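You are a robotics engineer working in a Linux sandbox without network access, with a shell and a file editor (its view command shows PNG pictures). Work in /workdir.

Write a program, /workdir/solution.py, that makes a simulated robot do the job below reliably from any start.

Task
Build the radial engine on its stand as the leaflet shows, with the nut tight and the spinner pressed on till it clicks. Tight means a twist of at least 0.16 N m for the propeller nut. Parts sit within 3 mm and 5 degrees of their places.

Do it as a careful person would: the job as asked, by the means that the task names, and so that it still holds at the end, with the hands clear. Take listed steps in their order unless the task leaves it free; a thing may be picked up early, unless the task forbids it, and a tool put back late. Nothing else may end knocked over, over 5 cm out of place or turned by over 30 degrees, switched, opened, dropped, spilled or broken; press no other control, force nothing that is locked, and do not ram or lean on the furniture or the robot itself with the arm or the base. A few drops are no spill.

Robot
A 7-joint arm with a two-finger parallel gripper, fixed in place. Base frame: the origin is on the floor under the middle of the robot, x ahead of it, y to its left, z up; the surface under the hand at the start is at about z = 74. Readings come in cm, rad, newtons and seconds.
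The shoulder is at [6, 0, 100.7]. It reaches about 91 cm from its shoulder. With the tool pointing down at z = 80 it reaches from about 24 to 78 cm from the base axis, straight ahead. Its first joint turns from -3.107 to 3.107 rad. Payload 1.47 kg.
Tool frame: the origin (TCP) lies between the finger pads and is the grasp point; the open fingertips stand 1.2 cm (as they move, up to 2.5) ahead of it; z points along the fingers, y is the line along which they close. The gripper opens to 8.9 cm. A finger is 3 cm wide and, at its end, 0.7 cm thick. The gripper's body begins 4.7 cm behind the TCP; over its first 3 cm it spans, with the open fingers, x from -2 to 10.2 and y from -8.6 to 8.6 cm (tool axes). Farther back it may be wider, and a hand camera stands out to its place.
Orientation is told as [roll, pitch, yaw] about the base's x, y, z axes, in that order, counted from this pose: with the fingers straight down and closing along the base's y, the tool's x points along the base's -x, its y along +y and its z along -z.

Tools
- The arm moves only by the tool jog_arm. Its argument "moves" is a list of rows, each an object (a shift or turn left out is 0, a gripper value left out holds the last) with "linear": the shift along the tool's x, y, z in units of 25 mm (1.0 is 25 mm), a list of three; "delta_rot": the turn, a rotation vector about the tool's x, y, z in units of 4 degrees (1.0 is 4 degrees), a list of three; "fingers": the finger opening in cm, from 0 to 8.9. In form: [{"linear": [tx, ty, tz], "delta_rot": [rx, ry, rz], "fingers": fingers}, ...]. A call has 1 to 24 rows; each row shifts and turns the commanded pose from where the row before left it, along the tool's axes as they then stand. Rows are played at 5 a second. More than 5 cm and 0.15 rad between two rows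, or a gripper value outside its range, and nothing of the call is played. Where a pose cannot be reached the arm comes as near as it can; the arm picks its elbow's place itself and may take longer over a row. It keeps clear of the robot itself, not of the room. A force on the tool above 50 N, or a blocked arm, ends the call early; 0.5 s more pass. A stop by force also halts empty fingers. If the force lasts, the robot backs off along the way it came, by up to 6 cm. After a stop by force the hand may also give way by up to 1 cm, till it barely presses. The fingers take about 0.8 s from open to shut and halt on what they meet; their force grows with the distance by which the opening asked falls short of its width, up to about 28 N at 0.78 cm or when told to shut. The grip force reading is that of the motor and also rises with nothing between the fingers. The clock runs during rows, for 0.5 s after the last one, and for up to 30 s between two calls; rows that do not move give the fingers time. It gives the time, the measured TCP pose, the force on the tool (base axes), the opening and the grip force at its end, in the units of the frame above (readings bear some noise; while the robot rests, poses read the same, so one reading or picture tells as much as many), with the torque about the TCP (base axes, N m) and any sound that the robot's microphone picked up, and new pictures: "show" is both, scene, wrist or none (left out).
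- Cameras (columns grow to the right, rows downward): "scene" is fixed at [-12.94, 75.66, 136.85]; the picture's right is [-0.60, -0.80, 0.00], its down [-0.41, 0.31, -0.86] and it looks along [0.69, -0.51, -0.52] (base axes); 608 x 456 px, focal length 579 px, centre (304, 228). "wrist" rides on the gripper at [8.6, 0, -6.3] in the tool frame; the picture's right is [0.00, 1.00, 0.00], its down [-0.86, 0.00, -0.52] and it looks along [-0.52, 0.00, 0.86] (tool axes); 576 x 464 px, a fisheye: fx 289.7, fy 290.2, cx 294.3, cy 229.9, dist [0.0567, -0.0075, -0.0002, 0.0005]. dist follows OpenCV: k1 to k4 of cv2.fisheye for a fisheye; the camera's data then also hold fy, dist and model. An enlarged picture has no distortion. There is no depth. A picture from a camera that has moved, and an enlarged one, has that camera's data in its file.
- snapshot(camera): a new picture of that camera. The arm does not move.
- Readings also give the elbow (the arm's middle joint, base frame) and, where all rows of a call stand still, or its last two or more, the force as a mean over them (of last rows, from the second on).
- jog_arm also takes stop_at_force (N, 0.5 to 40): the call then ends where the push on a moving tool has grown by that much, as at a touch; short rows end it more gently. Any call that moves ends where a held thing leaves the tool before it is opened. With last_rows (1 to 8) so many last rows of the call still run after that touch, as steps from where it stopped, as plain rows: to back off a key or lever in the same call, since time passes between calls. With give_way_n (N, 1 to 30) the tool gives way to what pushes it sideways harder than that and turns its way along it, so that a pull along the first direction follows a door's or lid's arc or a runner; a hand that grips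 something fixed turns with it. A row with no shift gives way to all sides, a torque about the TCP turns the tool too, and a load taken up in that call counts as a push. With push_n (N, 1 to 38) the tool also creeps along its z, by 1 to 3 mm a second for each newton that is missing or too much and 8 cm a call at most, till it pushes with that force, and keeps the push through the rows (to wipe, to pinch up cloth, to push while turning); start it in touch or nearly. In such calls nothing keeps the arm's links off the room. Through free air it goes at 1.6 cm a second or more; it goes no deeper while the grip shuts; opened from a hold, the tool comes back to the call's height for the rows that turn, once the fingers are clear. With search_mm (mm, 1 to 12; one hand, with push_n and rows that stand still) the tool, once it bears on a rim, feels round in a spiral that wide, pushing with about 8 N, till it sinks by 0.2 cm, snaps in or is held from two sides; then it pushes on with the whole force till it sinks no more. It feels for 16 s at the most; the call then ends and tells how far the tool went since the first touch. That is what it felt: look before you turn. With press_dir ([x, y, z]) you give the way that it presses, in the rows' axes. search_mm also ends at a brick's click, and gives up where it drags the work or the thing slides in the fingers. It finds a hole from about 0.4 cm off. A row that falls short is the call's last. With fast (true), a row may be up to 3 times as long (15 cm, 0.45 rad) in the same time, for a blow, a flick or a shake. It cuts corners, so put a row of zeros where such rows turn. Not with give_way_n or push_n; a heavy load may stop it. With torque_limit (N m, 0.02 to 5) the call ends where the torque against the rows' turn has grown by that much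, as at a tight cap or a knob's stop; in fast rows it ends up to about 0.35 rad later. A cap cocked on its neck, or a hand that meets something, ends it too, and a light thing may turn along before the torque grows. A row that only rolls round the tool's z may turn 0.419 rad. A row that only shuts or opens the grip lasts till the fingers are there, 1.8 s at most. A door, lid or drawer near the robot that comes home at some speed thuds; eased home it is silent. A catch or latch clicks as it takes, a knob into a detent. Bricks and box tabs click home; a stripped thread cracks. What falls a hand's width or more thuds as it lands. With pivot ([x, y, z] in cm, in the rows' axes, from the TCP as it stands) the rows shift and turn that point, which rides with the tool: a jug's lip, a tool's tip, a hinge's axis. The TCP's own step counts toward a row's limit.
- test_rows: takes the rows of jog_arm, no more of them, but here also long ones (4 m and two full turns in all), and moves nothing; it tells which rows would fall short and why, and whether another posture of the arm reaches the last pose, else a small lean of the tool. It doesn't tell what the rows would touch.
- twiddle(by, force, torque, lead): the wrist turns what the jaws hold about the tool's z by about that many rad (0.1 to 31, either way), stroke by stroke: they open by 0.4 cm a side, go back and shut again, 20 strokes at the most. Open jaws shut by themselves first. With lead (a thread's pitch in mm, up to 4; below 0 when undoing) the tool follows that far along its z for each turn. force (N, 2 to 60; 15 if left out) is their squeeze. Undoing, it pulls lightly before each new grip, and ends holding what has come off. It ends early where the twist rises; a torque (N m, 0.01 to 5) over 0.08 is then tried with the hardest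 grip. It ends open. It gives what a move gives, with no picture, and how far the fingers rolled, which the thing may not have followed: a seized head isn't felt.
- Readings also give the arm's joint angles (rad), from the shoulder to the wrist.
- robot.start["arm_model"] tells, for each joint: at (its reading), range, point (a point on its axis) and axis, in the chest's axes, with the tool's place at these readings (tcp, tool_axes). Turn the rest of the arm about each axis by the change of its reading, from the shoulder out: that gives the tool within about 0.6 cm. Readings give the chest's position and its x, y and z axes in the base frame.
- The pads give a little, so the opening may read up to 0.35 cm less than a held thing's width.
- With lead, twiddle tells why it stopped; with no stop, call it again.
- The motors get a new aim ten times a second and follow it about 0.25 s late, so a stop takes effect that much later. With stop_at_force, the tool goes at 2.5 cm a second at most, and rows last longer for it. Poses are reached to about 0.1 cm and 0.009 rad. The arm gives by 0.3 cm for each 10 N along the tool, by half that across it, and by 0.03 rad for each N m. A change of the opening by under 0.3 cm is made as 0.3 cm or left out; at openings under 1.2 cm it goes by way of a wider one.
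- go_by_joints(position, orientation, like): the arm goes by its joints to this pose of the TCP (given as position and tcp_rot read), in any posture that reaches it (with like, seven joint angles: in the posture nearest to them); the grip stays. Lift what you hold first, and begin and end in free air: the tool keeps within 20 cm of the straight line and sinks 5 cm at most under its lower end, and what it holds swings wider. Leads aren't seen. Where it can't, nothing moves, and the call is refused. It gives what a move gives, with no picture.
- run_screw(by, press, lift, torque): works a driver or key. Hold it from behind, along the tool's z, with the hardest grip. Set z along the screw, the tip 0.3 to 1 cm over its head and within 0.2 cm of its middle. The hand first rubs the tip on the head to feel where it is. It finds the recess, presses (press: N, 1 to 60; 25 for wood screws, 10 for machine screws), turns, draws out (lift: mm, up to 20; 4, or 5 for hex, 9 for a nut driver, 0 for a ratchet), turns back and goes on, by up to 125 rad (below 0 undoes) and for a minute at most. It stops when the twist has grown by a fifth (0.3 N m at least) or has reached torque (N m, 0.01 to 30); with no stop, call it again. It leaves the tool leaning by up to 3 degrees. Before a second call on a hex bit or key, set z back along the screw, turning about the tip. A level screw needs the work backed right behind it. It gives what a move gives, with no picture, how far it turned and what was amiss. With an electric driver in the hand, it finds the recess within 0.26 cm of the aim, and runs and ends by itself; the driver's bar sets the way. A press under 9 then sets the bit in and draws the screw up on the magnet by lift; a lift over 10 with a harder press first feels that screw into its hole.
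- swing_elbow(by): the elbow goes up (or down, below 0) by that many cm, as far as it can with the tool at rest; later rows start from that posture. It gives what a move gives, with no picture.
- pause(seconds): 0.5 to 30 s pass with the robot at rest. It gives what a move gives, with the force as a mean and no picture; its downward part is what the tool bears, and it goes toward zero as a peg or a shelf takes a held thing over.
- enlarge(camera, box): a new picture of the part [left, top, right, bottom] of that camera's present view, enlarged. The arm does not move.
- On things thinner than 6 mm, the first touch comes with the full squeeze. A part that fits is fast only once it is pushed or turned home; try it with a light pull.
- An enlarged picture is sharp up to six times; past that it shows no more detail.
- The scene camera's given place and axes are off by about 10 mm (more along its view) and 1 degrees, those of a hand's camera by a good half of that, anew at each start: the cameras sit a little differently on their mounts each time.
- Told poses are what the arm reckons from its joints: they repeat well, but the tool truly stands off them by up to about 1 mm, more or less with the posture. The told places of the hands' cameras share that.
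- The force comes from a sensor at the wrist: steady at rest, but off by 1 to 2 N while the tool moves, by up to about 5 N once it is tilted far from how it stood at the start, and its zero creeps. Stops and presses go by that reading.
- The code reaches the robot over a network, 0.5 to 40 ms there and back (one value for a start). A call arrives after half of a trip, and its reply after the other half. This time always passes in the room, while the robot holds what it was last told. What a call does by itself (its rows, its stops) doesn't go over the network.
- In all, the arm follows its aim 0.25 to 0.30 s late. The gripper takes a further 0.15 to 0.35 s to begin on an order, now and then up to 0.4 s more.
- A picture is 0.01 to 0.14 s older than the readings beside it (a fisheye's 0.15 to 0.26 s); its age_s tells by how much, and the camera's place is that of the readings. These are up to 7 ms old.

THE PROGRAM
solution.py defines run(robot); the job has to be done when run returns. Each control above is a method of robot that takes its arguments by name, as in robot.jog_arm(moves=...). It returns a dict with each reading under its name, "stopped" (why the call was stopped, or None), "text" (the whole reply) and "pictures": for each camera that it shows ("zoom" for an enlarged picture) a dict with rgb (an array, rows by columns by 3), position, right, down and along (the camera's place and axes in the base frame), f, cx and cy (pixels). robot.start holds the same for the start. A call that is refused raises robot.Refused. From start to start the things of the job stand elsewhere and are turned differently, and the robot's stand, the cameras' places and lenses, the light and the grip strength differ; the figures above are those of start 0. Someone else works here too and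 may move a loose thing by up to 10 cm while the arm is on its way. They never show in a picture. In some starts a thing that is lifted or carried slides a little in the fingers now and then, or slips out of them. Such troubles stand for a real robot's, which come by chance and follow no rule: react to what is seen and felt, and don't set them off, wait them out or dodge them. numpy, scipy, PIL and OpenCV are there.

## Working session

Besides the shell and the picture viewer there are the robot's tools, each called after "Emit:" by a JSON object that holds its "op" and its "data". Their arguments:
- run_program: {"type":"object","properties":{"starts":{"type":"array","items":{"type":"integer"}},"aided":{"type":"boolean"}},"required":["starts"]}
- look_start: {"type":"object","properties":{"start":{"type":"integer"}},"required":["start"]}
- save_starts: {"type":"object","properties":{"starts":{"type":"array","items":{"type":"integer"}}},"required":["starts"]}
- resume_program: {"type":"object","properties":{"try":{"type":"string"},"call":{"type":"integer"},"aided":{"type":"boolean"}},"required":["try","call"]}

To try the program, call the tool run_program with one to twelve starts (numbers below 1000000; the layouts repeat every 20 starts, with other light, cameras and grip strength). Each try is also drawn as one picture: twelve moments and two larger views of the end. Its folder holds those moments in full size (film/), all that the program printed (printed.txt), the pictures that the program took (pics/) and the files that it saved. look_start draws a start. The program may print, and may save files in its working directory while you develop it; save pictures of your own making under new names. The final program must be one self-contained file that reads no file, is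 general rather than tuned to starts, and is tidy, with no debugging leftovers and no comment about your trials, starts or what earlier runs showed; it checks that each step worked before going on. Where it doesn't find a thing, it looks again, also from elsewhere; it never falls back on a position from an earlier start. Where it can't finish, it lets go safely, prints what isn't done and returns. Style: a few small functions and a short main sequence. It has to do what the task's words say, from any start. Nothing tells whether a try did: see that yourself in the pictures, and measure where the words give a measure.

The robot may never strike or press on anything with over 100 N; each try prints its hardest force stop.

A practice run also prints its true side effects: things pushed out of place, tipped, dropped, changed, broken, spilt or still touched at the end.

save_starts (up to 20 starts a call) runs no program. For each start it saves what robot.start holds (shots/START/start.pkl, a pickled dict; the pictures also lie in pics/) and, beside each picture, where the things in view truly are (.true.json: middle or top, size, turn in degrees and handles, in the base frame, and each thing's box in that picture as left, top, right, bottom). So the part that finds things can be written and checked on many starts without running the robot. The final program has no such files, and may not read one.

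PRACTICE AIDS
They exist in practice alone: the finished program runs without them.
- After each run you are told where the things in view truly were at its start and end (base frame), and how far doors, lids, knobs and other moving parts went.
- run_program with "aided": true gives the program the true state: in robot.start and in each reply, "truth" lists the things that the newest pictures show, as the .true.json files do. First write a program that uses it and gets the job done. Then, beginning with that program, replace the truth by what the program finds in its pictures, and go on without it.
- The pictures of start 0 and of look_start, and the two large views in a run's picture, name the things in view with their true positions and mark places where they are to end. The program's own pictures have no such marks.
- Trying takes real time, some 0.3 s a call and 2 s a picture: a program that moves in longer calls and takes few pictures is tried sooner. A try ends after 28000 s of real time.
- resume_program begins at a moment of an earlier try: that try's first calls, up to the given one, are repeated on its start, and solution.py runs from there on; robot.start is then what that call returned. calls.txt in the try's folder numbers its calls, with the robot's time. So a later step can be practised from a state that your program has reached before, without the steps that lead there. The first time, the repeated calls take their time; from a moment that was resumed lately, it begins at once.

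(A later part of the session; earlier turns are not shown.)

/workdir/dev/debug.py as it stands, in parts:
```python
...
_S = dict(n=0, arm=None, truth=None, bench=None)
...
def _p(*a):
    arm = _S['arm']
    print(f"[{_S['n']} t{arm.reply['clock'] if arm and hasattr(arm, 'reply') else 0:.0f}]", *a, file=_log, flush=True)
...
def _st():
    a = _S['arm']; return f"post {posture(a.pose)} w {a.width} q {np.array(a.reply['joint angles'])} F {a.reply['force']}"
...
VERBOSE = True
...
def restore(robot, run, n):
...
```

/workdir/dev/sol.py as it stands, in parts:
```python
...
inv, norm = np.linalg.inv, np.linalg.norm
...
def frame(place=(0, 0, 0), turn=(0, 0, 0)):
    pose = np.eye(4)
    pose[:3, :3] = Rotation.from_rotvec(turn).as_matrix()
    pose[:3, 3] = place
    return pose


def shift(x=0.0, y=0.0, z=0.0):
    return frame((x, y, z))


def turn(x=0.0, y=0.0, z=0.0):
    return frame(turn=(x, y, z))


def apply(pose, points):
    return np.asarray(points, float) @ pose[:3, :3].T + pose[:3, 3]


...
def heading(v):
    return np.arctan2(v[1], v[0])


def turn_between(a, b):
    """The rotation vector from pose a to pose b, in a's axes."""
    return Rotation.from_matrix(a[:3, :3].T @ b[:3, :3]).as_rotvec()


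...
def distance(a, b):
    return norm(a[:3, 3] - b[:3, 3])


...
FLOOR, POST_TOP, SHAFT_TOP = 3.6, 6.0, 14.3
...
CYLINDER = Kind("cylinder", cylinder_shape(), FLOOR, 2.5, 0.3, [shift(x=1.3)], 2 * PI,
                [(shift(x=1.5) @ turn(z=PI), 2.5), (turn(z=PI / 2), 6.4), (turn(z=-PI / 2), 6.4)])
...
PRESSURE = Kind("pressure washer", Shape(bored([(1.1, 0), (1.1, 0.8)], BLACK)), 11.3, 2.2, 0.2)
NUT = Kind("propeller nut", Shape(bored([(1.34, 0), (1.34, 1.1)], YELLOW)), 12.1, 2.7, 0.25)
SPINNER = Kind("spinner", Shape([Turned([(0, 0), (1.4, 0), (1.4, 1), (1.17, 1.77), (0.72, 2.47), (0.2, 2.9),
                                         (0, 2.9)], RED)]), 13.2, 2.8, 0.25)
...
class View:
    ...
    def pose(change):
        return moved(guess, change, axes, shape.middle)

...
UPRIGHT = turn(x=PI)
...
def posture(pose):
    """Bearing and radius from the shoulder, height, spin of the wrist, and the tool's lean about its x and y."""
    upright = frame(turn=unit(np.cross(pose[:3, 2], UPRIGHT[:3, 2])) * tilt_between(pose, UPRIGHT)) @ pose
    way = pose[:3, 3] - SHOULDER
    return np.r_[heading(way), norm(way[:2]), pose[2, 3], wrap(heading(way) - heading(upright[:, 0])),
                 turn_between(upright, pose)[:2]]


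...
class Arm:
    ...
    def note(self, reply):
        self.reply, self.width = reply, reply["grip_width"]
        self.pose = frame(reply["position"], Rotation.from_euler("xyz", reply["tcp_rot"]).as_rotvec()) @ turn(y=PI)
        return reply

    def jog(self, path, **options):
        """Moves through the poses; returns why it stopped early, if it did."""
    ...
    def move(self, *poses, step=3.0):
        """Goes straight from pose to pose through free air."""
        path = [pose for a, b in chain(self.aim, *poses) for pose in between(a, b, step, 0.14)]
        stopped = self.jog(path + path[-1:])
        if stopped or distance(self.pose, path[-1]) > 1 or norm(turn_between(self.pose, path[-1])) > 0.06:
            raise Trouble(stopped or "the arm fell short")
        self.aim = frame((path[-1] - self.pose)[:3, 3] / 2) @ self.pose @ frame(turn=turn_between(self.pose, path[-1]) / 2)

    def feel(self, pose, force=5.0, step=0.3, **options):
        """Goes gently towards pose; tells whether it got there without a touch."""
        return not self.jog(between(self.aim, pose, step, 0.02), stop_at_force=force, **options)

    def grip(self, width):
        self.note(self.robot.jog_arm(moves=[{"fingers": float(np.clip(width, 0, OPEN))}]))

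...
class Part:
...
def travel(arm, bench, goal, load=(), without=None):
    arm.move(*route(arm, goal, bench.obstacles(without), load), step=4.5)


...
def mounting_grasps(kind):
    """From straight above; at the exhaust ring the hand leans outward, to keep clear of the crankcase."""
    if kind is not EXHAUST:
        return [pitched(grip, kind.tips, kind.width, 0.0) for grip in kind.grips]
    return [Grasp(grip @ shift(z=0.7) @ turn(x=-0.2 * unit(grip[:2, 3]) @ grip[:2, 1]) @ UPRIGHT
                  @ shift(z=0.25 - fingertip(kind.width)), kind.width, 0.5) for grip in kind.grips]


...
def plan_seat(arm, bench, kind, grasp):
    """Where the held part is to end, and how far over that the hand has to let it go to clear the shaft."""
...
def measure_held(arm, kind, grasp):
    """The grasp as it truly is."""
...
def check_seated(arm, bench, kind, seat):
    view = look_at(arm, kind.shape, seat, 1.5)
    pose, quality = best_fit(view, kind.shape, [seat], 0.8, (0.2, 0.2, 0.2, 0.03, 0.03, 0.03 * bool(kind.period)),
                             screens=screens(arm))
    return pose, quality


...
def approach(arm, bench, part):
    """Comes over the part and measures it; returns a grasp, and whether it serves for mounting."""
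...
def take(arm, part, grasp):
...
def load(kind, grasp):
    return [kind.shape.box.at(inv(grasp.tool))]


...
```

```bash
cd /workdir && cat src/f_job.py dev/debug.py dev/x1.py dev/build.sh
```

```text
# ---------------------------------------------------------------- looking

def sweep(arm, bench):
    """Pictures along an arc over the table, from above the leaflet's height."""
    bearing, radius, _, _, *_ = posture(arm.aim)
    spin = np.copysign(PI / 2, arm.reply["joint angles"][6])
    travel(arm, bench, posed(bearing, min(radius, 50), TABLE + 31, spin))
    arm.square_up()
    views = []
    for offset in np.arange(-2.5, 3) * (0.36 if bearing < bench.bearing else -0.36):
        travel(arm, bench, posed(bench.bearing + offset, 54, TABLE + 39, spin, 0, 0.25) @ frame(-arm.camera[:3, 3]))
        views.append(arm.look())
    return views


def find_parts(bench, views):
    table = TableMap(views, bench.front, [bench.leaflet])
    foot = bench.leaflet.points(0.5)
    table.wipe(foot[foot[:, 2] < TABLE + 3], 1.2)
    table.wipe(apply(bench.stand, STAND.cloud), 1.5)
    for part in bench.built:
        table.wipe(part.cloud(), 1.5)
    bench.loose = []
    for kind in PLAINEST_FIRST:
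        count = ORDER[len(bench.built):].count(kind)
        avoid = [part.pose[:3, 3] for part in bench.mistakes if part.kind is kind]
        if count:
            bench.loose += [Part(kind, pose) for _, pose in table.find(kind.shape, kind.period, count, avoid)]


def measure_stand(arm, bench):
    """Finds the stand exactly, and with it how the camera truly sits on the hand."""
    centre, views, stands = apply(bench.stand, (0, 0, 5)), [], []
    guesses = [bench.stand @ turn(z=yaw) for yaw in np.arange(0, SLOT_ANGLE, 0.09)]
    side = np.sign(posture(arm.aim)[3])
    for spin, pitch in ((2.3, -0.3), (1.4, 0.35), (0, 0.2), (-1.4, -0.05), (-2.3, 0.35)):
        pose = arm.looking_at(centre, 24, heading(centre - SHOULDER) - side * spin, pitch)
        if in_reach(pose) and is_free(pose, BODY + fingers(OPEN), bench.obstacles(), 1.0):
            travel(arm, bench, pose)
            view = arm.look(centre, 9)
            stand, quality = best_fit(view, STAND, guesses, 2.5, (1, 1, 1, 0.02, 0.02, 0.1))
            if quality > 0.35:
                views, stands, guesses = views + [view], stands + [stand], [stand]
    if len(views) < 3:
        raise Trouble("the stand was not seen well")
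    arm.mount, bench.stand, error = calibrate(views, stands)
    if error > 4:
        raise Trouble("the views of the stand disagree")


def get_to_know(arm, bench):
    views = sweep(arm, bench)
    bench.front, bench.leaflet = find_front(views), find_leaflet(views)
    if bench.front is None or bench.leaflet is None:
        raise Trouble("the table or the leaflet was not found")
    stands = TableMap(views, bench.front, [bench.leaflet]).find(STAND)
    if not stands:
        raise Trouble("the stand was not found")
    bench.stand = stands[0][1]
    measure_stand(arm, bench)
    views = [View(view.picture, arm.mount) for view in views]
    bench.front, bench.leaflet = find_front(views), find_leaflet(views)
    find_parts(bench, views)


def screens(arm):
    return [block.at(arm.pose) for block in fingers(arm.width)]


def look_at(arm, shape, pose, margin):
    return arm.look(apply(pose, shape.middle), min(shape.box.high[0], 7) + margin)


def measure_loose(arm, bench, part):
    """Puts the pose of a part that lies on the table right."""
    shape, period = part.kind.shape, part.kind.period
    view = look_at(arm, shape, part.pose, 2.5)
    level = shift(z=bench.stand[2, 3] - part.pose[2, 3]) @ part.pose
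    yaws = np.linspace(-1.8, 1.8, 13) / shape.box.high[0] if period else [0]
    pose, quality = best_fit(view, shape, [level @ turn(z=yaw) for yaw in yaws], 2.0,
                             (0.5, 0.5, 0.02, 0, 0, 0.2 * bool(period)), screens=screens(arm))
    if quality < 0.3:
        bench.mistakes.append(part)
        raise Trouble(f"no {part.kind.name} where it was expected")
    part.pose = pose


def measure_held(arm, kind, grasp):
    """The grasp as it truly is."""
    guess = arm.pose @ inv(grasp.tool)
    view = look_at(arm, kind.shape, guess, 1.0)
    pose, quality = best_fit(view, kind.shape, [guess], 0.8, (0.3, 0.1, 0.05, 0.01, 0.03, 0.03 * bool(kind.period)),
                             arm.pose[:3, :3], screens(arm))
    if quality < 0.25:
        raise Trouble(f"the {kind.name} is not in the hand as it should be")
    return Grasp(inv(pose) @ arm.pose, grasp.width)


def check_seated(arm, bench, kind, seat):
    view = look_at(arm, kind.shape, seat, 1.5)
    pose, quality = best_fit(view, kind.shape, [seat], 0.8, (0.2, 0.2, 0.2, 0.03, 0.03, 0.03 * bool(kind.period)),
                             screens=screens(arm))
    return pose, quality


# ---------------------------------------------------------------- handling

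def approach(arm, bench, part):
    """Comes over the part and measures it; returns a grasp, and whether it serves for mounting."""
    for attempt in range(4):
        points = bench.obstacles(part)
        grasp = plan_mount(arm, part, points)
        direct, grasp = grasp is not None, grasp or plan_fetch(arm, part, points)
        if grasp is None:
            break
        hover = part.pose @ grasp.tool @ shift(z=-8)
        if attempt and distance(hover, arm.aim) < 2.5 and norm(turn_between(hover, arm.aim)) < 0.3:
            arm.move(hover)
            return grasp, direct
        travel(arm, bench, hover)
        arm.grip(OPEN)
        measure_loose(arm, bench, part)
    raise Trouble(f"the hand cannot get at the {part.kind.name}")


def take(arm, part, grasp):
    tool = part.pose @ grasp.tool
    arm.grip(grasp.opening)
    arm.move(tool @ shift(z=-4), step=2)
    if not arm.feel(tool, 6, 0.45):
        raise Trouble(f"the fingers met something on the way to the {part.kind.name}")
    arm.grip(0)
    if abs(arm.width - grasp.width + 0.15) > 0.4:
        raise Trouble(f"the {part.kind.name} was missed")
    arm.move(shift(z=1) @ tool, shift(z=3.5) @ tool, step=1)


def load(kind, grasp):
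    return [kind.shape.box.at(inv(grasp.tool))]


def let_go(arm, room=0.5):
    arm.grip(arm.width + 2 * room)


def fetch(arm, bench, part, grasp):
    """Moves a part to where the hand gets at it from above."""
    place = plan_set_down(arm, bench, part, grasp)
    take(arm, part, grasp)
    tool = place @ grasp.tool
    travel(arm, bench, shift(z=3) @ tool, load(part.kind, grasp), part)
    arm.feel(shift(z=-0.1) @ tool, 4)
    arm.grip(grasp.opening)
    part.pose = place
    arm.move(tool @ shift(z=-8))


def insert(arm, bench, kind, grasp):
    """Lowers the held part into its place; returns that place."""
    seat, drop = plan_seat(arm, bench, kind, grasp)
    rim = (POST_TOP if kind is CYLINDER else SHAFT_TOP) - kind.seat
    lean = 2 * (seat @ grasp.tool)[:3, 2] * [-1, -1, 0]

    def over(height):
        return frame(lean * min(1, height / 2)) @ shift(z=height) @ seat @ grasp.tool

    def height():
        return (arm.pose @ inv(grasp.tool))[2, 3] - seat[2, 3]

    travel(arm, bench, over(rim + 1.3), load(kind, grasp))
    for nudge in ((0, 0), (0, 0), (0.1, 0), (-0.1, 0), (0, 0.1), (0, -0.1)):
        grasp = measure_held(arm, kind, grasp)
        aside = frame(arm.pose[:3, :2] @ nudge)
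        arm.move(aside @ over(rim + 0.7))
        arm.move(aside @ over(rim + 0.3))
        arm.feel(shift(z=-1.1) @ arm.aim, 6, 0.15)
        if height() < rim - 0.45:
            break
        arm.move(shift(z=0.5) @ arm.aim, over(rim + 1.3))
    else:
        raise Trouble(f"the {kind.name} does not go in")
    if kind is NUT or kind is SPINNER:
        return seat, grasp
    for goal, step in ((drop + 2, 0.5), (drop + 0.4, 0.3), (drop - 0.1, 0.15)):
        for _ in range(3):
            if height() > goal + 0.25:
                arm.feel(frame((over(goal) - over(height()))[:3, 3]) @ arm.aim, 8, step)
    if height() > drop + 0.2:
        raise Trouble(f"the {kind.name} sticks")
    return seat, grasp


def install(arm, bench, kind):
    parts = [part for part in bench.loose if part.kind is kind]
    if not parts:
        raise Trouble(f"no {kind.name} in sight")
    part = min(parts, key=lambda part: distance(part.pose, bench.stand))
    grasp, direct = approach(arm, bench, part)
    if not direct:
        fetch(arm, bench, part, grasp)
        grasp, direct = approach(arm, bench, part)
    take(arm, part, grasp)
    bench.loose.remove(part)
    seat, grasp = insert(arm, bench, kind, grasp)
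    let_go(arm, 0.25)
    arm.move(arm.aim @ shift(z=-3), step=1)
    arm.move(shift(z=max(3, TABLE + SHAFT_TOP + 4 - arm.aim[2, 3] if kind is not CYLINDER else 5)) @ arm.aim)
    arm.grip(OPEN)
    pose, quality = check_seated(arm, bench, kind, seat)
    bench.built.append(Part(kind, seat))


def persist(arm, bench, kind):
    for _ in range(3):
        try:
            return install(arm, bench, kind)
        except Trouble as trouble:
            print(trouble)
            if arm.width < kind.width + 0.2:
                raise
            arm.move(shift(z=6) @ arm.aim)
            find_parts(bench, sweep(arm, bench))
    raise Trouble("gave up")


def run(robot):
    arm = Arm(robot)
    scene = View(robot.start["pictures"]["scene"])
    sight = scene.pose[:3, 2]
    bench = Bench(heading(scene.eye + sight * (TABLE - scene.eye[2]) / sight[2] - SHOULDER))
    get_to_know(arm, bench)
    for kind in ORDER[:-2]:
        persist(arm, bench, kind)
        arm.square_up()


# ---- debug hooks
import pickle, time as _time
np.set_printoptions(suppress=True, linewidth=220, precision=2)
_S = dict(n=0, arm=None, truth=None, bench=None)
_NAMES = {'cylinder': 'engine cylinder', 'propeller': 'two-blade propeller'}
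_log = open('log.txt', 'w')
def _p(*a):
    arm = _S['arm']
    print(f"[{_S['n']} t{arm.reply['clock'] if arm and hasattr(arm, 'reply') else 0:.0f}]", *a, file=_log, flush=True)
class _Robot:
    def __init__(s, robot): s.r = robot; s.start = robot.start; s.Refused = robot.Refused; _S['truth'] = robot.start.get('truth')
    def __getattr__(s, name):
        f = getattr(s.r, name)
        def g(**k):
            r = f(**k); _S['n'] += 1
            if r.get('pictures'): _S['truth'] = r.get('truth'); _S['pic'] = _S['n']
            if r.get('stopped') and 'as much as was asked' not in r['stopped']: _p('  STOP', name, r['stopped'][:160], r.get('position'), 'F', r.get('force'))
            extra = [l for l in r['text'].split('\n') if l.split(':')[0] not in ('clock', 'position', 'tcp_rot', 'force', 'moment', 'grip_width', 'finger_force', 'joint angles', 'elbow', 'chest position', 'chest axes', 'mean force') and not l.startswith('joints allow') and l != r.get('stopped')]
            if extra and not r.get('pictures') and name != 'pause' and not all(e.startswith('mean') for e in extra): _p('  TEXT', name, ' | '.join(extra)[:400])
            return r
        return g
_init = Arm.__init__
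def _i(self, robot): _S['arm'] = self; _init(self, _Robot(robot))
Arm.__init__ = _i
def _truth(shape, pose):
    kind = [k for k in ORDER if k.shape is shape]
    if not kind or not _S['truth']: return ''
    c = apply(pose, shape.middle)
    T = [t for t in _S['truth'] if t['name'] == _NAMES.get(kind[0].name, kind[0].name)]
    if not T: return 'no truth'
    t = min(T, key=lambda t: norm(c - t['centre']))
    return f"err {c - t['centre']} yaw {np.degrees(wrap(heading(pose[:, 0]) - np.radians(t['yaw']), kind[0].period)) if kind[0].period else 0:.1f} truetilt {t.get('tilt')}"
_best = best_fit
def best_fit(view, shape, guesses, radius, spread, axes=np.eye(3), screens=()):
    pose, q = _best(view, shape, guesses, radius, spread, axes, screens)
    g = guesses[len(guesses) // 2]
    name = ([k.name for k in ORDER if k.shape is shape] + ['stand'])[0]
    _p(f"  fit {name} q={q:.2f} d={axes.T @ (apply(pose, shape.middle) - apply(g, shape.middle))} r(deg)={np.degrees(axes.T @ g[:3, :3] @ turn_between(g, pose))}", _truth(shape, pose))
    pickle.dump(dict(pic=_S['pic'], mount=_S['arm'].mount, name=name, guesses=guesses, radius=radius, spread=spread, axes=axes, tool=_S['arm'].pose, width=_S['arm'].width, pose=pose, q=q, truth=_S['truth']), open('fits.pkl', 'ab'))
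    return pose, q
def _trace(name, show=lambda r, *a: ''):
    f = globals().get(name)
    if f is None: return
    def g(*a, **k):
        t = _time.process_time()
        try: r = f(*a, **k)
        except Trouble as e:
            _p(name, 'TROUBLE', e); raise
        _p(name, f'({_time.process_time() - t:.1f}s)', show(r, *a)); return r
    globals()[name] = g
def _st():
    a = _S['arm']; return f"post {posture(a.pose)} w {a.width} q {np.array(a.reply['joint angles'])} F {a.reply['force']}"
_trace('calibrate', lambda r, *a: f"mount {r[0][:3, 3]} {turn_between(np.eye(4), r[0]) * 1000} stand {r[1][:3, 3]} {np.degrees(heading(r[1][:, 0])):.2f} err {r[2]:.2f}")
def _fp(r, bench, *a):
    _S['bench'] = bench; pickle.dump(dict(front=bench.front, stand=bench.stand, mount=_S['arm'].mount, leaflet=(bench.leaflet.low, bench.leaflet.high, bench.leaflet.pose), loose=[(p.kind.name, p.pose) for p in bench.loose]), open('bench.pkl', 'ab'))
    return ' '.join(f"{p.kind.name[:11]}{p.pose[:2, 3].round(1)}" for p in bench.loose)
_trace('find_parts', _fp)
_trace('take', lambda r, *a: a[1].kind.name + ' ' + _st())
_trace('fetch', lambda r, *a: _st())
_trace('plan_seat', lambda r, *a: f'drop {r[1]:.2f}')
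_trace('insert', lambda r, *a: _st())
_trace('install', lambda r, *a: '=====' + a[2].name)

_feel = Arm.feel
def _f(self, pose, *a, **k):
    r = _feel(self, pose, *a, **k)
    if VERBOSE: _p('    feel', r, 'left', self.pose[:3, 3] - pose[:3, 3], 'F', self.reply['force'], 'M', self.reply['moment'])
    return r
Arm.feel = _f
VERBOSE = True
def _dump(bench, arm):
    return dict(n=_S['n'], bearing=bench.bearing, front=bench.front, stand=bench.stand, mount=arm.mount, leaflet=(bench.leaflet.low, bench.leaflet.high, bench.leaflet.pose), loose=[(p.kind.name, p.pose) for p in bench.loose], built=[(p.kind.name, p.pose) for p in bench.built], start=arm.robot.start['pictures']['wrist'], camera=arm.camera)
_inst = install
def install(arm, bench, kind):
    pickle.dump(_dump(bench, arm), open('points.pkl', 'ab')); _p('CHECKPOINT', kind.name)
    return _inst(arm, bench, kind)
def restore(robot, run, n):
    import glob
    with open(glob.glob(f'/workdir/runs/{run}*')[0] + '/points.pkl', 'rb') as f:
        while (d := pickle.load(f))['n'] != n: pass
    robot.start['pictures'] = {'wrist': d['start']}
    arm = Arm(robot); arm.mount, arm.camera = d['mount'], d['camera']; _S['n'] = n
    K = {k.name: k for k in ORDER}
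    bench = Bench(d['bearing']); bench.front, bench.stand = d['front'], d['stand']; bench.leaflet = Block(*d['leaflet'][:2], pose=d['leaflet'][2])
    bench.loose = [Part(K[a], b) for a, b in d['loose']]; bench.built = [Part(K[a], b) for a, b in d['built']]
    return arm, bench
def run(robot):
    arm, bench = restore(robot, '012', 459)
    bench.loose = [p for p in bench.loose if p.kind is not PRESSURE]; bench.built.append(Part(PRESSURE, bench.stand @ shift(z=11.3)))
    part = [p for p in bench.loose if p.kind is NUT][0]
    grasp, direct = approach(arm, bench, part)
    take(arm, part, grasp); bench.loose.remove(part)
    seat, drop = plan_seat(arm, bench, NUT, grasp)
    over = lambda h: shift(z=h) @ seat @ grasp.tool
    travel(arm, bench, over(3.5), load(NUT, grasp))
    grasp = measure_held(arm, NUT, grasp)
    arm.move(over(2.9)); arm.move(over(2.5))
    arm.feel(over(0), 5, 0.15)
    h = lambda: (arm.pose @ inv(grasp.tool))[2, 3] - seat[2, 3]
    _p('height', h(), _st())
    look_at(arm, NUT.shape, shift(z=h()) @ seat, 1.5)
    _p('MARK')
    for k in range(2):
        arm.note(arm.robot.twiddle(by=12, lead=1.25, torque=0.25))
        _p('height', h(), _st(), arm.pose[:3, 3])
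        check_seated(arm, bench, NUT, shift(z=h()) @ seat)
#!/bin/bash
# build.sh [extra files]: joins the sources into solution.py
cd /workdir; cat src/[a-z]_*.py "$@" > solution.py; cat src/[a-z]_*.py > dev/sol.py
```

View /workdir/start0/pics/000_scene.png

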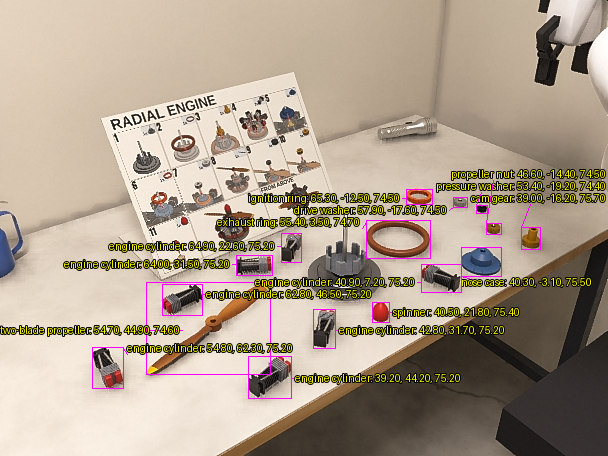

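```bash
cd /workdir && ls runs/013_start0 runs/013_start0/pics runs/012_start0 v | head -120; cat runs/013_start0/log.txt; tail -8 runs/013_start0/calls.txt
```

```text
runs/012_start0:
bench.pkl
calls.txt
film
film.png
fits.pkl
log.txt
pics
points.pkl
printed.txt
solution.py

runs/013_start0:
calls.txt
film
film.png
fits.pkl
log.txt
pics
printed.txt
solution.py

runs/013_start0/pics:
534_zoom.json
534_zoom.png
540_zoom.json
540_zoom.png
550_zoom.json
550_zoom.png
555_zoom.json
555_zoom.png
559_zoom.json
559_zoom.png
563_zoom.json
563_zoom.png

v:
a.png
b.png
[464 t746]   fit propeller nut q=0.81 d=[ 0.03  0.03 -0.02] r(deg)=[-0.  0.  0.] err [ 0.05  0.1  -0.  ] yaw 0.0 truetilt 0
[468 t752]     feel True left [ 0.07 -0.09  0.05] F [0.0, 0.8, 0.5] M [-0.13, 0.02, 0.0]
[470 t755] take (0.0s) propeller nut post [-0.34 43.07 80.17  1.5  -0.   -0.01] w 2.72 q [ 0.05  0.17 -0.39  2.38  0.13  0.61  1.4 ] F [0.3, 0.6, 0.2]
[470 t755] plan_seat (0.0s) drop 0.00
[474 t763]   fit propeller nut q=0.90 d=[ 0.   -0.11  0.03] r(deg)=[0.16 0.05 0.  ] err [-0.02  0.11 -0.04] yaw 0.0 truetilt 0
[477 t769]     feel False left [-0.   -0.02  0.82] F [-0.2, 0.6, 1.2] M [-0.1, 0.03, 0.02]
[477 t769] height 0.8220118470907494 post [ 0.41 50.12 89.66  1.46 -0.   -0.  ] w 2.72 q [ 0.44  0.18 -0.03  2.03  0.01  0.94  1.45] F [-0.2, 0.6, 1.2]
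[479 t770] MARK
[480 t770]   TEXT twiddle fingers rolled: 12.008 | strokes: 5
[480 t820] height 0.5913987802085074 post [ 0.41 50.17 89.43  0.89 -0.01  0.01] w 4.12 q [ 0.33  0.19  0.09  2.02 -0.04  0.93  0.93] F [-0.1, 0.5, 0.6] [51.99 20.05 89.43]
[482 t821]   fit propeller nut q=0.82 d=[-0.02  0.01 -0.03] r(deg)=[ 0.09 -0.51  0.  ] err [ 0.    0.15 -0.03] yaw 0.0 truetilt 0
[483 t821]   TEXT twiddle fingers rolled: 12.008 | strokes: 6
[483 t872] height 0.32051694097317807 post [ 0.41 50.17 89.16  0.33 -0.03  0.  ] w 4.12 q [ 0.27  0.2   0.16  2.03 -0.07  0.93  0.39] F [0.5, 0.5, 0.2] [51.97 20.09 89.16]
[485 t874]   fit propeller nut q=0.85 d=[-0.03 -0.02  0.03] r(deg)=[ 0.15 -0.71 -0.  ] err [-0.    0.12 -0.03] yaw 0.0 truetilt 0
504 770.2 s pause
505 770.2 s enlarge
506 819.9 s twiddle
507 821.4 s pause
508 821.4 s enlarge
509 872.0 s twiddle
510 873.5 s pause
511 873.5 s enlarge
```

```bash
cd /workdir && cat > dev/x2.py <<'EOF'
def run(robot):
    arm, bench = restore(robot, '012', 459)
    _S['n'] = 511
    bench.loose = [p for p in bench.loose if p.kind not in (PRESSURE, NUT)]; bench.built.append(Part(PRESSURE, bench.stand @ shift(z=11.3)))
    seat = bench.stand @ shift(z=NUT.seat)
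    g = mounting_grasps(NUT)[0]
    def level():
        b, r, z, spin, *_ = posture(arm.pose)
        want = frame((*seat[:2, 3], z)) @ turn(z=heading(arm.pose[:, 0])) @ UPRIGHT
        arm.move(shift(z=0.6) @ want); arm.move(want)
    h = lambda: (arm.pose @ inv(g.tool))[2, 3] - seat[2, 3]
    for k in range(3):
        level()
        _p('levelled', h(), _st(), arm.pose[:3, 3] - seat[:3, 3])
        r = arm.note(arm.robot.twiddle(by=20, lead=1.25, torque=0.25)); arm.aim = arm.pose
        _p(r['text'])
        _p('height', h(), _st(), arm.pose[:3, 3] - seat[:3, 3])
        check_seated(arm, bench, NUT, shift(z=h()) @ seat)
        if r['stopped']: break
EOF
bash dev/build.sh dev/debug.py dev/x2.py
```

```text
(no output)
```

Emit:
{"op": "resume_program", "data": {"try": "runs/013_start0", "call": 511, "aided": true}}

```text
start 0: the program ran to its end; ended at 937 s after 5 calls; force stops 0; side effects: none; picture: runs/014_start0/film.png
truly, at the start (base frame, cm): exhaust ring middle [55.4, 3.5, 74.7], turned -147.0 degrees; cam gear middle [39.0, -16.2, 75.7], turned -39.0 degrees; nose case middle [40.3, -3.1, 75.5], turned 31.0 degrees; ignition ring middle [65.3, -12.5, 74.5], turned -83.0 degrees; drive washer middle [57.9, -17.6, 74.5], turned 101.0 degrees; two-blade propeller middle [54.7, 44.9, 74.6], turned -74.0 degrees; pressure washer middle [53.4, -19.2, 74.4], turned -92.0 degrees; engine cylinder middle [40.9, 7.2, 75.2], turned 14.0 degrees; engine cylinder middle [64.9, 22.6, 75.2], turned -51.0 degrees; engine cylinder middle [42.8, 31.7, 75.2], turned -49.0 degrees; engine cylinder middle [39.2, 44.2, 75.2], turned -80.0 degrees; engine cylinder middle [64.0, 31.5, 75.2], turned -120.0 degrees; engine cylinder middle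 [54.8, 62.3, 75.2], turned 178.0 degrees; engine cylinder middle [62.8, 46.5, 75.2], turned 94.0 degrees; propeller nut middle [46.6, -14.4, 74.5], turned -58.0 degrees; spinner middle [40.5, 21.8, 75.4], turned -78.0 degrees
truly, at the end (base frame, cm): exhaust ring middle [52.0, 19.9, 76.3], turned -120.0 degrees; nose case middle [52.0, 20.0, 81.5], turned 61.0 degrees; ignition ring middle [51.9, 20.0, 81.3], turned -54.0 degrees; drive washer middle [52.0, 20.0, 83.5], turned 162.0 degrees; two-blade propeller middle [52.0, 20.0, 84.6], turned -91.0 degrees; pressure washer middle [52.0, 20.0, 85.7], turned -46.0 degrees; engine cylinder middle [55.6, 24.6, 78.7], turned 52.0 degrees; engine cylinder middle [55.6, 15.5, 78.7], turned -51.0 degrees; engine cylinder middle [57.8, 20.0, 78.7], turned 0.0 degrees; engine cylinder middle [50.7, 25.6, 78.7], turned 103.0 degrees; engine cylinder middle [50.7, 14.4, 78.7], turned -103.0 degrees; engine cylinder middle [46.8, 17.5, 78.7], turned -154.0 degrees; engine cylinder middle [46.8, 22.5, 78.7], turned 154.0 degrees; propeller nut middle [52.0, 20.0, 86.7], turned -13.0 degrees; spinner middle [40.5, 21.8, 75.4], turned -78.0 degrees; crankcase stand middle [52.0, 20.0, 81.1], turned -90.0 degrees
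```

```bash
cd /workdir && cat runs/014_start0/log.txt; cat runs/014_start0/printed.txt
```

```text
[513 t875] levelled 0.3850993549930024 post [ 0.41 50.22 89.19  0.33 -0.   -0.  ] w 4.12 q [ 0.26  0.19  0.16  2.03 -0.04  0.92  0.36] F [-0.1, 0.6, 0.4] [-0.01 -0.01  3.12]
[514 t875]   STOP twiddle the twist at the wrist rose to the torque asked for [51.94, 20.03, 88.97] F [0.5, 0.5, 0.5]
[514 t875]   TEXT twiddle fingers rolled: 13.23 | strokes: 7 | stopped: the twist at the wrist rose to the torque asked for
[514 t935] clock: 935.2
position: [51.94, 20.03, 88.97]
tcp_rot: [0.007, 0.016, -3.109]
force: [0.5, 0.5, 0.5]
mean force: [0.37, 0.53, 0.52]
moment: [-0.07, 0.08, 0.01]
grip_width: 4.12
finger_force: 0.1
joint angles: [0.257, 0.185, 0.166, 2.051, -0.054, 0.895, 0.419]
elbow: [15.89, 3.5, 128.49]
chest position: [-0.01, 0.0, 100.69]
chest axes: [[1.0, 0.0, 0.0], [0.0, 1.0, 0.0], [0.0, 0.0, 1.0]]
fingers rolled: 13.23
strokes: 7
stopped: the twist at the wrist rose to the torque asked for
[514 t935] height 0.16550477166823896 post [ 0.41 50.12 88.97  0.38 -0.01  0.02] w 4.12 q [ 0.26  0.18  0.17  2.05 -0.05  0.9   0.42] F [0.5, 0.5, 0.5] [-0.08 -0.11  2.9 ]
[516 t937]   fit propeller nut q=0.81 d=[-0.03 -0.02 -0.13] r(deg)=[ 0.25 -0.65 -0.  ] err [-0.    0.12 -0.05] yaw 0.0 truetilt 0
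```

View /workdir/runs/014_start0/film.png

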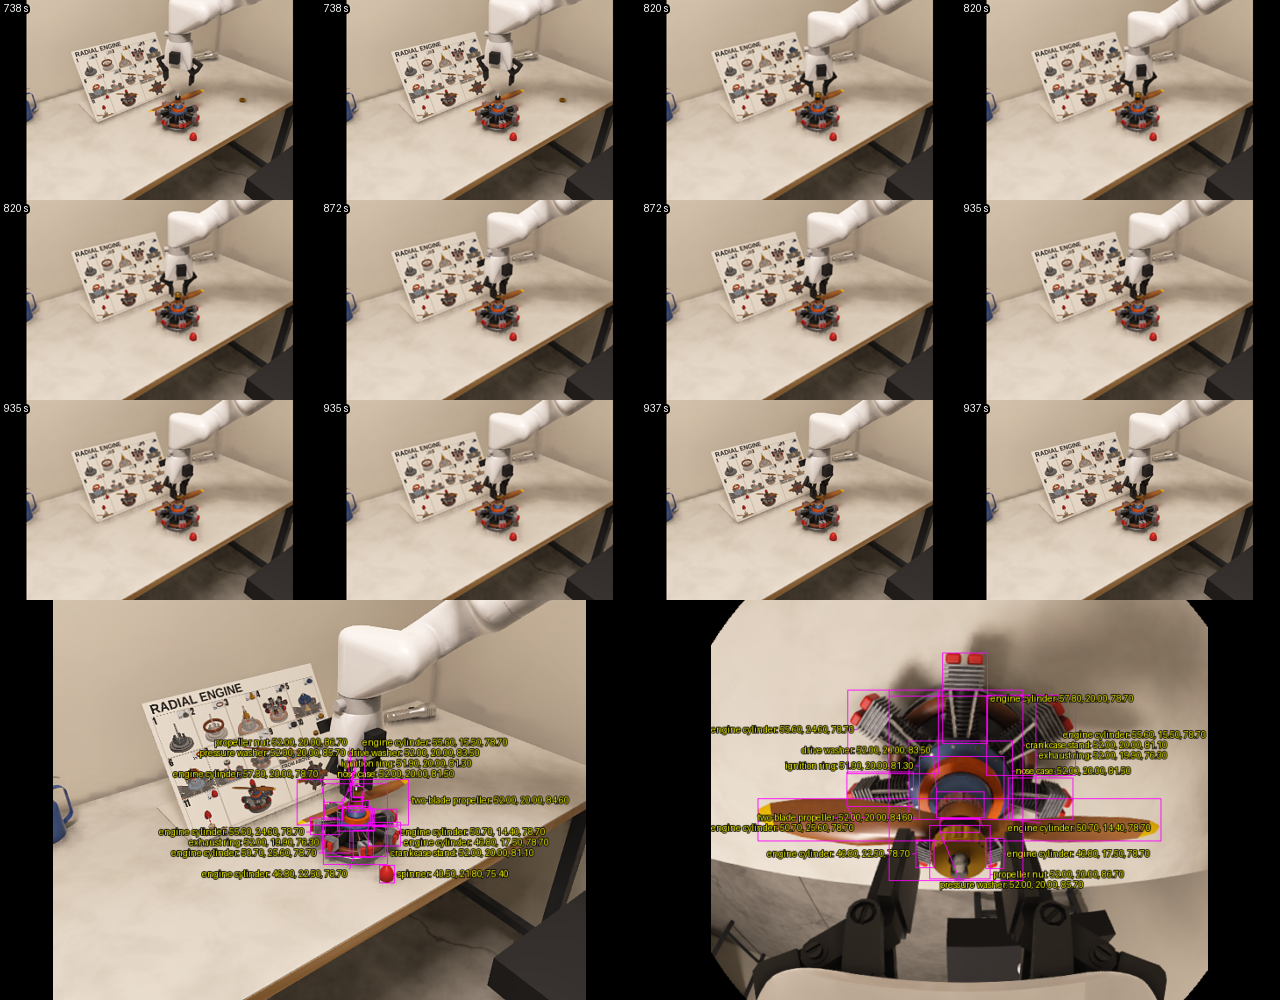

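```bash
cd /workdir && tail -3 runs/014_start0/calls.txt && cat > dev/x3.py <<'EOF'
def tr(name):
    return [t for t in _S['truth'] if t['name'] == name]
def run(robot):
    arm, bench = restore(robot, '012', 459)
    _S['n'] = 516
    bench.loose = [p for p in bench.loose if p.kind not in (PRESSURE, NUT)]; bench.built.append(Part(PRESSURE, bench.stand @ shift(z=11.3)))
    seat = bench.stand @ shift(z=NUT.seat)
    g = mounting_grasps(NUT)[0]
    want = seat @ turn(z=heading(arm.pose[:, 0]) - heading(seat[:, 0])) @ g.tool
    arm.move(shift(z=0.6) @ want); arm.move(want)
    check_seated(arm, bench, NUT, seat); _p(tr('propeller nut'))
    arm.grip(0); _p(_st(), arm.reply['moment'], arm.reply['finger_force'])
    for k in range(8):
        a = arm.pose
        arm.aim = a if k == 0 else arm.aim
        goal = arm.aim @ turn(z=0.015)
        arm.jog([goal], torque_limit=0.2); arm.aim = goal
        _p('roll', turn_between(a, arm.pose), arm.reply['moment'], arm.reply['stopped'])
        if abs(arm.reply['moment'][2]) > 0.2: break
    arm.aim = arm.pose
    arm.grip(4.2)
    check_seated(arm, bench, NUT, seat); _p(tr('propeller nut'))
    arm.move(shift(z=5) @ arm.aim)
    bench.built.append(Part(NUT, seat))
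    part = [p for p in bench.loose if p.kind is SPINNER][0]
    grasp, direct = approach(arm, bench, part)
    take(arm, part, grasp); bench.loose.remove(part)
    seat, drop = plan_seat(arm, bench, SPINNER, grasp)
    over = lambda h: shift(z=h) @ seat @ grasp.tool
    travel(arm, bench, over(2.4), load(SPINNER, grasp))
    grasp = measure_held(arm, SPINNER, grasp)
    arm.move(over(1.8)); arm.move(over(1.4))
    h = lambda: (arm.pose @ inv(grasp.tool))[2, 3] - seat[2, 3]
    _p('MARK0')
    arm.feel(over(-0.2), 4, 0.15)
    _p('height', h(), _st())
    measure_held(arm, SPINNER, grasp); _p(tr('spinner'))
    _p('MARK1')
    for f in (8, 14, 20, 26, 32):
        arm.jog([arm.aim] * 5, push_n=f)
        _p('push', f, 'height', h(), _st(), arm.reply['text'][-300:])
        measure_held(arm, SPINNER, grasp); _p(tr('spinner'))
        if 'click' in arm.reply['text']: break
EOF
bash dev/build.sh dev/debug.py dev/x3.py
```

```text
514 935.2 s twiddle
515 936.8 s pause
516 936.8 s enlarge
```

Emit:
{"op": "resume_program", "data": {"try": "runs/014_start0", "call": 516, "aided": true}}

```text
start 0: the program ran to its end; ended at 992 s after 46 calls; force stops 0; side effects: rad nut is still touched; rad spinner is still touched; picture: runs/015_start0/film.png
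truly, at the start (base frame, cm): exhaust ring middle [55.4, 3.5, 74.7], turned -147.0 degrees; cam gear middle [39.0, -16.2, 75.7], turned -39.0 degrees; nose case middle [40.3, -3.1, 75.5], turned 31.0 degrees; ignition ring middle [65.3, -12.5, 74.5], turned -83.0 degrees; drive washer middle [57.9, -17.6, 74.5], turned 101.0 degrees; two-blade propeller middle [54.7, 44.9, 74.6], turned -74.0 degrees; pressure washer middle [53.4, -19.2, 74.4], turned -92.0 degrees; engine cylinder middle [40.9, 7.2, 75.2], turned 14.0 degrees; engine cylinder middle [64.9, 22.6, 75.2], turned -51.0 degrees; engine cylinder middle [42.8, 31.7, 75.2], turned -49.0 degrees; engine cylinder middle [39.2, 44.2, 75.2], turned -80.0 degrees; engine cylinder middle [64.0, 31.5, 75.2], turned -120.0 degrees; engine cylinder middle [54.8, 62.3, 75.2], turned 178.0 degrees; engine cylinder middle [62.8, 46.5, 75.2], turned 94.0 degrees; propeller nut middle [46.6, -14.4, 74.5], turned -58.0 degrees; spinner middle [40.5, 21.8, 75.4], turned -78.0 degrees
truly, at the end (base frame, cm): exhaust ring middle [52.0, 19.9, 76.3], turned -120.0 degrees; nose case middle [52.0, 20.0, 81.5], turned 61.0 degrees; ignition ring middle [51.9, 20.0, 81.3], turned -54.0 degrees; drive washer middle [52.0, 20.1, 83.5], turned 162.0 degrees; two-blade propeller middle [52.0, 20.0, 84.7], turned -91.0 degrees; pressure washer middle [52.0, 20.1, 85.7], turned -46.0 degrees; engine cylinder middle [55.6, 24.6, 78.7], turned 51.0 degrees; engine cylinder middle [55.6, 15.5, 78.7], turned -51.0 degrees; engine cylinder middle [57.8, 20.1, 78.7], turned 0.0 degrees; engine cylinder middle [50.7, 25.7, 78.7], turned 103.0 degrees; engine cylinder middle [50.7, 14.4, 78.7], turned -103.0 degrees; engine cylinder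 middle [46.8, 17.5, 78.7], turned -154.0 degrees; engine cylinder middle [46.8, 22.5, 78.7], turned 154.0 degrees; propeller nut middle [52.0, 20.0, 86.7], turned -13.0 degrees; spinner middle [52.0, 20.0, 88.8], turned -145.0 degrees; crankcase stand middle [52.0, 20.0, 81.1], turned -90.0 degrees
```

```bash
cd /workdir && cat runs/015_start0/log.txt; cat runs/015_start0/printed.txt
```

```text
[520 t940]   fit propeller nut q=0.81 d=[-0.04 -0.01  0.06] r(deg)=[ 0.16 -0.6  -0.  ] err [-0.01  0.12 -0.03] yaw 0.0 truetilt 0
[520 t940] [{'name': 'propeller nut', 'centre': [52.0, 20.0, 86.7], 'size': [2.8, 2.8, 1.1], 'yaw': -13.0, 'tilt': 0, 'foot_top_z': [86.1, 87.2]}]
[521 t942] post [ 0.41 50.17 88.81  0.38 -0.   -0.  ] w 2.68 q [ 0.26  0.2   0.17  2.03 -0.04  0.92  0.41] F [0.0, -1.6, 1.4] [-0.24, 0.09, 0.01] 27.6
[522 t942]   STOP jog_arm stopped in row 1: the torque grew by the amount asked; the commanded pose is now the measured one [52.0, 20.04, 88.81] F [0.6, 0.0, 0.2]
[522 t943] roll [-0.   -0.    0.01] [-0.1, 0.05, -0.04] stopped in row 1: the torque grew by the amount asked; the commanded pose is now the measured one
[523 t943] roll [ 0. -0.  0.] [-0.12, 0.04, 0.16] None
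[524 t944] roll [0.   0.   0.02] [-0.11, 0.0, 0.32] None
[527 t947]   fit propeller nut q=0.83 d=[-0.07 -0.02  0.03] r(deg)=[ 0.08 -0.5  -0.  ] err [-0.04  0.12 -0.05] yaw 0.0 truetilt 0
[527 t947] [{'name': 'propeller nut', 'centre': [52.0, 20.0, 86.7], 'size': [2.8, 2.8, 1.1], 'yaw': -13.0, 'tilt': 0, 'foot_top_z': [86.1, 87.2]}]
[533 t958]   fit spinner q=0.87 d=[-0.24  0.06 -0.  ] r(deg)=[-0.  0.  0.] err [0.02 0.11 0.01] yaw 0.0 truetilt 0
[537 t964]     feel True left [-0.06  0.04 -0.04] F [0.0, 0.9, 0.6] M [-0.14, 0.0, 0.01]
[539 t967] take (0.0s) spinner post [ 0.56 40.95 80.27 -2.31 -0.    0.01] w 2.76 q [ 0.26  0.1   0.3   2.46 -0.04  0.58 -2.29] F [0.4, 1.2, -0.1]
[539 t967] plan_seat (0.0s) drop 0.00
[542 t971]   fit spinner q=0.93 d=[-0.02  0.06 -0.06] r(deg)=[ 0.05  0.61 -0.  ] err [0.01 0.1  0.01] yaw 0.0 truetilt 0
[544 t973] MARK0
[545 t975]     feel False left [ 0.06 -0.02  1.09] F [-0.3, 0.8, 0.5] M [-0.14, -0.02, 0.01]
[545 t975] height 0.8863245437302112 post [ 0.41 50.22 90.73 -1.43 -0.   -0.01] w 2.76 q [ 0.22  0.17  0.21  2.01 -0.06  0.96 -1.38] F [-0.3, 0.8, 0.5]
[547 t976]   fit spinner q=0.93 d=[ 0.    0.   -0.04] r(deg)=[-0.02 -0.02 -0.  ] err [-0.01  0.12 -0.06] yaw 0.0 truetilt 1
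[547 t976] [{'name': 'spinner', 'centre': [52.1, 20.0, 89.6], 'size': [2.8, 2.7, 2.9], 'yaw': -138.0, 'tilt': 1, 'foot_top_z': [88.1, 91.0]}]
[547 t976] MARK1
[548 t978] push 8 height 0.9065514961422281 post [ 0.41 50.22 90.75 -1.43 -0.   -0.01] w 2.76 q [ 0.22  0.17  0.21  2.01 -0.06  0.96 -1.38] F [-3.2, -0.7, 7.6] width: 2.76
finger_force: 27.5
joint angles: [0.222, 0.175, 0.206, 2.009, -0.059, 0.963, -1.381]
elbow: [15.69, 3.29, 128.7]
joints allow a turn about the tool's z of: [4.538, -1.745]
chest position: [-0.03, -0.01, 100.69]
chest axes: [[1.0, 0.0, 0.0002], [0.0, 1.0, 0.0001], [-0.0002, -0.0001, 1.0]]
[550 t980]   fit spinner q=0.93 d=[ 0.02 -0.01 -0.01] r(deg)=[ 0.03 -0.12 -0.  ] err [0.08 0.13 0.03] yaw 0.0 truetilt 1
[550 t980] [{'name': 'spinner', 'centre': [52.0, 20.0, 89.5], 'size': [2.8, 2.7, 2.9], 'yaw': -139.0, 'tilt': 1, 'foot_top_z': [88.1, 91.0]}]
[551 t980]   TEXT jog_arm heard: snap
[551 t981] push 14 height 0.11605289022666909 post [ 0.41 50.13 89.96 -1.43  0.   -0.01] w 2.76 q [ 0.22  0.18  0.21  2.02 -0.06  0.95 -1.38] F [-1.9, -0.2, 2.9] dth: 2.76
finger_force: 27.6
joint angles: [0.222, 0.185, 0.206, 2.019, -0.059, 0.946, -1.382]
elbow: [15.9, 3.3, 128.59]
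joints allow a turn about the tool's z of: [4.538, -1.745]
chest position: [-0.02, 0.0, 100.69]
chest axes: [[1.0, 0.0, 0.0001], [0.0, 1.0, 0.0], [-0.0001, 0.0, 1.0]]
heard: snap
[553 t983]   fit spinner q=0.89 d=[-0.04  0.04 -0.07] r(deg)=[-0.18  0.58  0.  ] err [ 0.03  0.09 -0.  ] yaw 0.0 truetilt 0
[553 t983] [{'name': 'spinner', 'centre': [52.0, 20.0, 88.8], 'size': [2.8, 2.7, 2.9], 'yaw': -139.0, 'tilt': 0, 'foot_top_z': [87.4, 90.3]}]
[554 t984] push 20 height 0.0965514961422258 post [ 0.41 50.13 89.94 -1.43 -0.   -0.01] w 2.76 q [ 0.22  0.18  0.21  2.02 -0.06  0.94 -1.38] F [-10.1, -4.1, 20.1] _width: 2.76
finger_force: 28.1
joint angles: [0.222, 0.183, 0.206, 2.023, -0.063, 0.941, -1.379]
elbow: [15.9, 3.3, 128.61]
joints allow a turn about the tool's z of: [4.538, -1.745]
chest position: [-0.06, -0.02, 100.69]
chest axes: [[1.0, 0.0, 0.0006], [0.0, 1.0, 0.0002], [-0.0006, -0.0002, 1.0]]
[556 t986]   fit spinner q=0.90 d=[-0.04  0.04 -0.07] r(deg)=[ 0.04  0.68 -0.  ] err [ 0.04  0.09 -0.02] yaw 0.0 truetilt 0
[556 t986] [{'name': 'spinner', 'centre': [52.0, 20.0, 88.8], 'size': [2.8, 2.7, 2.9], 'yaw': -140.0, 'tilt': 0, 'foot_top_z': [87.4, 90.3]}]
[557 t987] push 26 height -0.18360039618065116 post [ 0.41 50.18 89.66 -1.42 -0.   -0.01] w 2.68 q [ 0.22  0.19  0.21  2.02 -0.07  0.94 -1.37] F [-13.9, -4.2, 25.6] _width: 2.68
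finger_force: 28.0
joint angles: [0.223, 0.19, 0.206, 2.023, -0.066, 0.935, -1.374]
elbow: [16.11, 3.39, 128.49]
joints allow a turn about the tool's z of: [4.538, -1.745]
chest position: [-0.07, -0.04, 100.7]
chest axes: [[1.0, 0.0, 0.0008], [0.0, 1.0, 0.0003], [-0.0008, -0.0003, 1.0]]
[559 t989]   fit spinner q=0.80 d=[-0.28 -0.01 -0.14] r(deg)=[-0.14  4.21  0.  ] err [ 0.09 -0.09 -0.22] yaw 0.0 truetilt 0
[559 t989] [{'name': 'spinner', 'centre': [52.0, 20.0, 88.8], 'size': [2.8, 2.7, 2.9], 'yaw': -145.0, 'tilt': 0, 'foot_top_z': [87.4, 90.3]}]
[560 t990] push 32 height -0.1833627359305865 post [ 0.41 50.19 89.66 -1.42 -0.   -0.02] w 2.68 q [ 0.22  0.19  0.21  2.02 -0.07  0.94 -1.37] F [-16.9, -5.8, 32.5] p_width: 2.68
finger_force: 28.1
joint angles: [0.223, 0.192, 0.206, 2.023, -0.066, 0.935, -1.372]
elbow: [16.11, 3.39, 128.49]
joints allow a turn about the tool's z of: [4.538, -1.745]
chest position: [-0.09, -0.05, 100.7]
chest axes: [[1.0, 0.0, 0.001], [0.0, 1.0, 0.0004], [-0.001, -0.0004, 1.0]]
[562 t992]   fit spinner q=0.80 d=[-0.27  0.   -0.14] r(deg)=[-0.01  4.68 -0.  ] err [ 0.1  -0.09 -0.22] yaw 0.0 truetilt 0
[562 t992] [{'name': 'spinner', 'centre': [52.0, 20.0, 88.8], 'size': [2.8, 2.7, 2.9], 'yaw': -145.0, 'tilt': 0, 'foot_top_z': [87.4, 90.3]}]
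```

```bash
cd /workdir && cat > dev/x4.py <<'EOF'
def run(robot):
    global VERBOSE
    arm, bench = restore(robot, '012', 101)
    kind = CYLINDER
    parts = [part for part in bench.loose if part.kind is kind]
    part = min(parts, key=lambda part: distance(part.pose, bench.stand))
    grasp, direct = approach(arm, bench, part)
    take(arm, part, grasp); bench.loose.remove(part)
    seat, drop = plan_seat(arm, bench, kind, grasp)
    rim = POST_TOP - kind.seat
    over = lambda h: shift(z=h) @ seat @ grasp.tool
    h = lambda: (arm.pose @ inv(grasp.tool))[2, 3] - seat[2, 3]
    travel(arm, bench, over(rim + 1.3), load(kind, grasp))
    _p('MARK'); VERBOSE = False
    for mode in ('plain', 'give', 'search'):
      for nudge in ((0, 0), (0.12, 0), (-0.12, 0), (0, 0.12), (0, -0.12), (0.25, 0), (0, 0.25)):
        grasp = measure_held(arm, kind, grasp)
        aside = frame(seat[:3, :2] @ nudge)
        arm.move(aside @ over(rim + 0.7))
        arm.move(aside @ over(rim + 0.3))
        a = arm.pose; t = arm.reply['clock']
        if mode == 'plain': arm.feel(shift(z=-1.3) @ arm.aim, 15, 0.15)
        if mode == 'give': arm.feel(shift(z=-1.3) @ arm.aim, 12, 0.1, give_way_n=2)
        if mode == 'search': arm.jog([arm.aim] * 8, push_n=8, search_mm=4)
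        _p(mode, nudge, f'sunk {rim - h():.2f} t {arm.reply["clock"] - t:.1f}', 'start', apply(inv(over(h())), a[:3, 3])[:2], 'end', apply(inv(over(h())), arm.pose[:3, 3])[:2], 'rot', turn_between(a, arm.pose) * 57.3, 'F', arm.reply['force'], arm.reply['stopped'])
        arm.move(shift(z=rim - h() + 0.5) @ arm.aim, over(rim + 1.3), step=0.5)
EOF
bash dev/build.sh dev/debug.py dev/x4.py
```

```text
(no output)
```

Emit:
{"op": "resume_program", "data": {"try": "runs/012_start0", "call": 101, "aided": true}}

```text
start 0: the program ran to its end; ended at 413 s after 138 calls; force stops 0; side effects: rad jug2 is still touched; picture: runs/016_start0/film.png
truly, at the start (base frame, cm): exhaust ring middle [55.4, 3.5, 74.7], turned -147.0 degrees; cam gear middle [39.0, -16.2, 75.7], turned -39.0 degrees; nose case middle [40.3, -3.1, 75.5], turned 31.0 degrees; ignition ring middle [65.3, -12.5, 74.5], turned -83.0 degrees; drive washer middle [57.9, -17.6, 74.5], turned 101.0 degrees; two-blade propeller middle [54.7, 44.9, 74.6], turned -74.0 degrees; pressure washer middle [53.4, -19.2, 74.4], turned -92.0 degrees; engine cylinder middle [40.9, 7.2, 75.2], turned 14.0 degrees; engine cylinder middle [64.9, 22.6, 75.2], turned -51.0 degrees; engine cylinder middle [42.8, 31.7, 75.2], turned -49.0 degrees; engine cylinder middle [39.2, 44.2, 75.2], turned -80.0 degrees; engine cylinder middle [64.0, 31.5, 75.2], turned -120.0 degrees; engine cylinder middle [54.8, 62.3, 75.2], turned 178.0 degrees; engine cylinder middle [62.8, 46.5, 75.2], turned 94.0 degrees; propeller nut middle [46.6, -14.4, 74.5], turned -58.0 degrees; spinner middle [40.5, 21.8, 75.4], turned -78.0 degrees
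truly, at the end (base frame, cm): exhaust ring middle [52.0, 20.1, 76.3], turned -122.0 degrees; cam gear middle [52.0, 20.0, 79.3], turned 2.0 degrees; nose case middle [40.3, -3.1, 75.5], turned 31.0 degrees; ignition ring middle [65.3, -12.5, 74.5], turned -83.0 degrees; drive washer middle [57.9, -17.6, 74.5], turned 101.0 degrees; two-blade propeller middle [54.7, 44.9, 74.6], turned -74.0 degrees; pressure washer middle [53.4, -19.2, 74.4], turned -92.0 degrees; engine cylinder middle [40.9, 7.2, 75.2], turned 14.0 degrees; engine cylinder middle [55.8, 15.3, 82.8], turned -52.0 degrees; engine cylinder middle [42.8, 31.7, 75.2], turned -49.0 degrees; engine cylinder middle [39.2, 44.2, 75.2], turned -80.0 degrees; engine cylinder middle [64.0, 31.5, 75.2], turned -120.0 degrees; engine cylinder middle [54.8, 62.3, 75.2], turned 178.0 degrees; engine cylinder middle [62.8, 46.5, 75.2], turned 94.0 degrees; propeller nut middle [46.6, -14.4, 74.5], turned -58.0 degrees; spinner middle [40.5, 21.8, 75.4], turned -78.0 degrees
```

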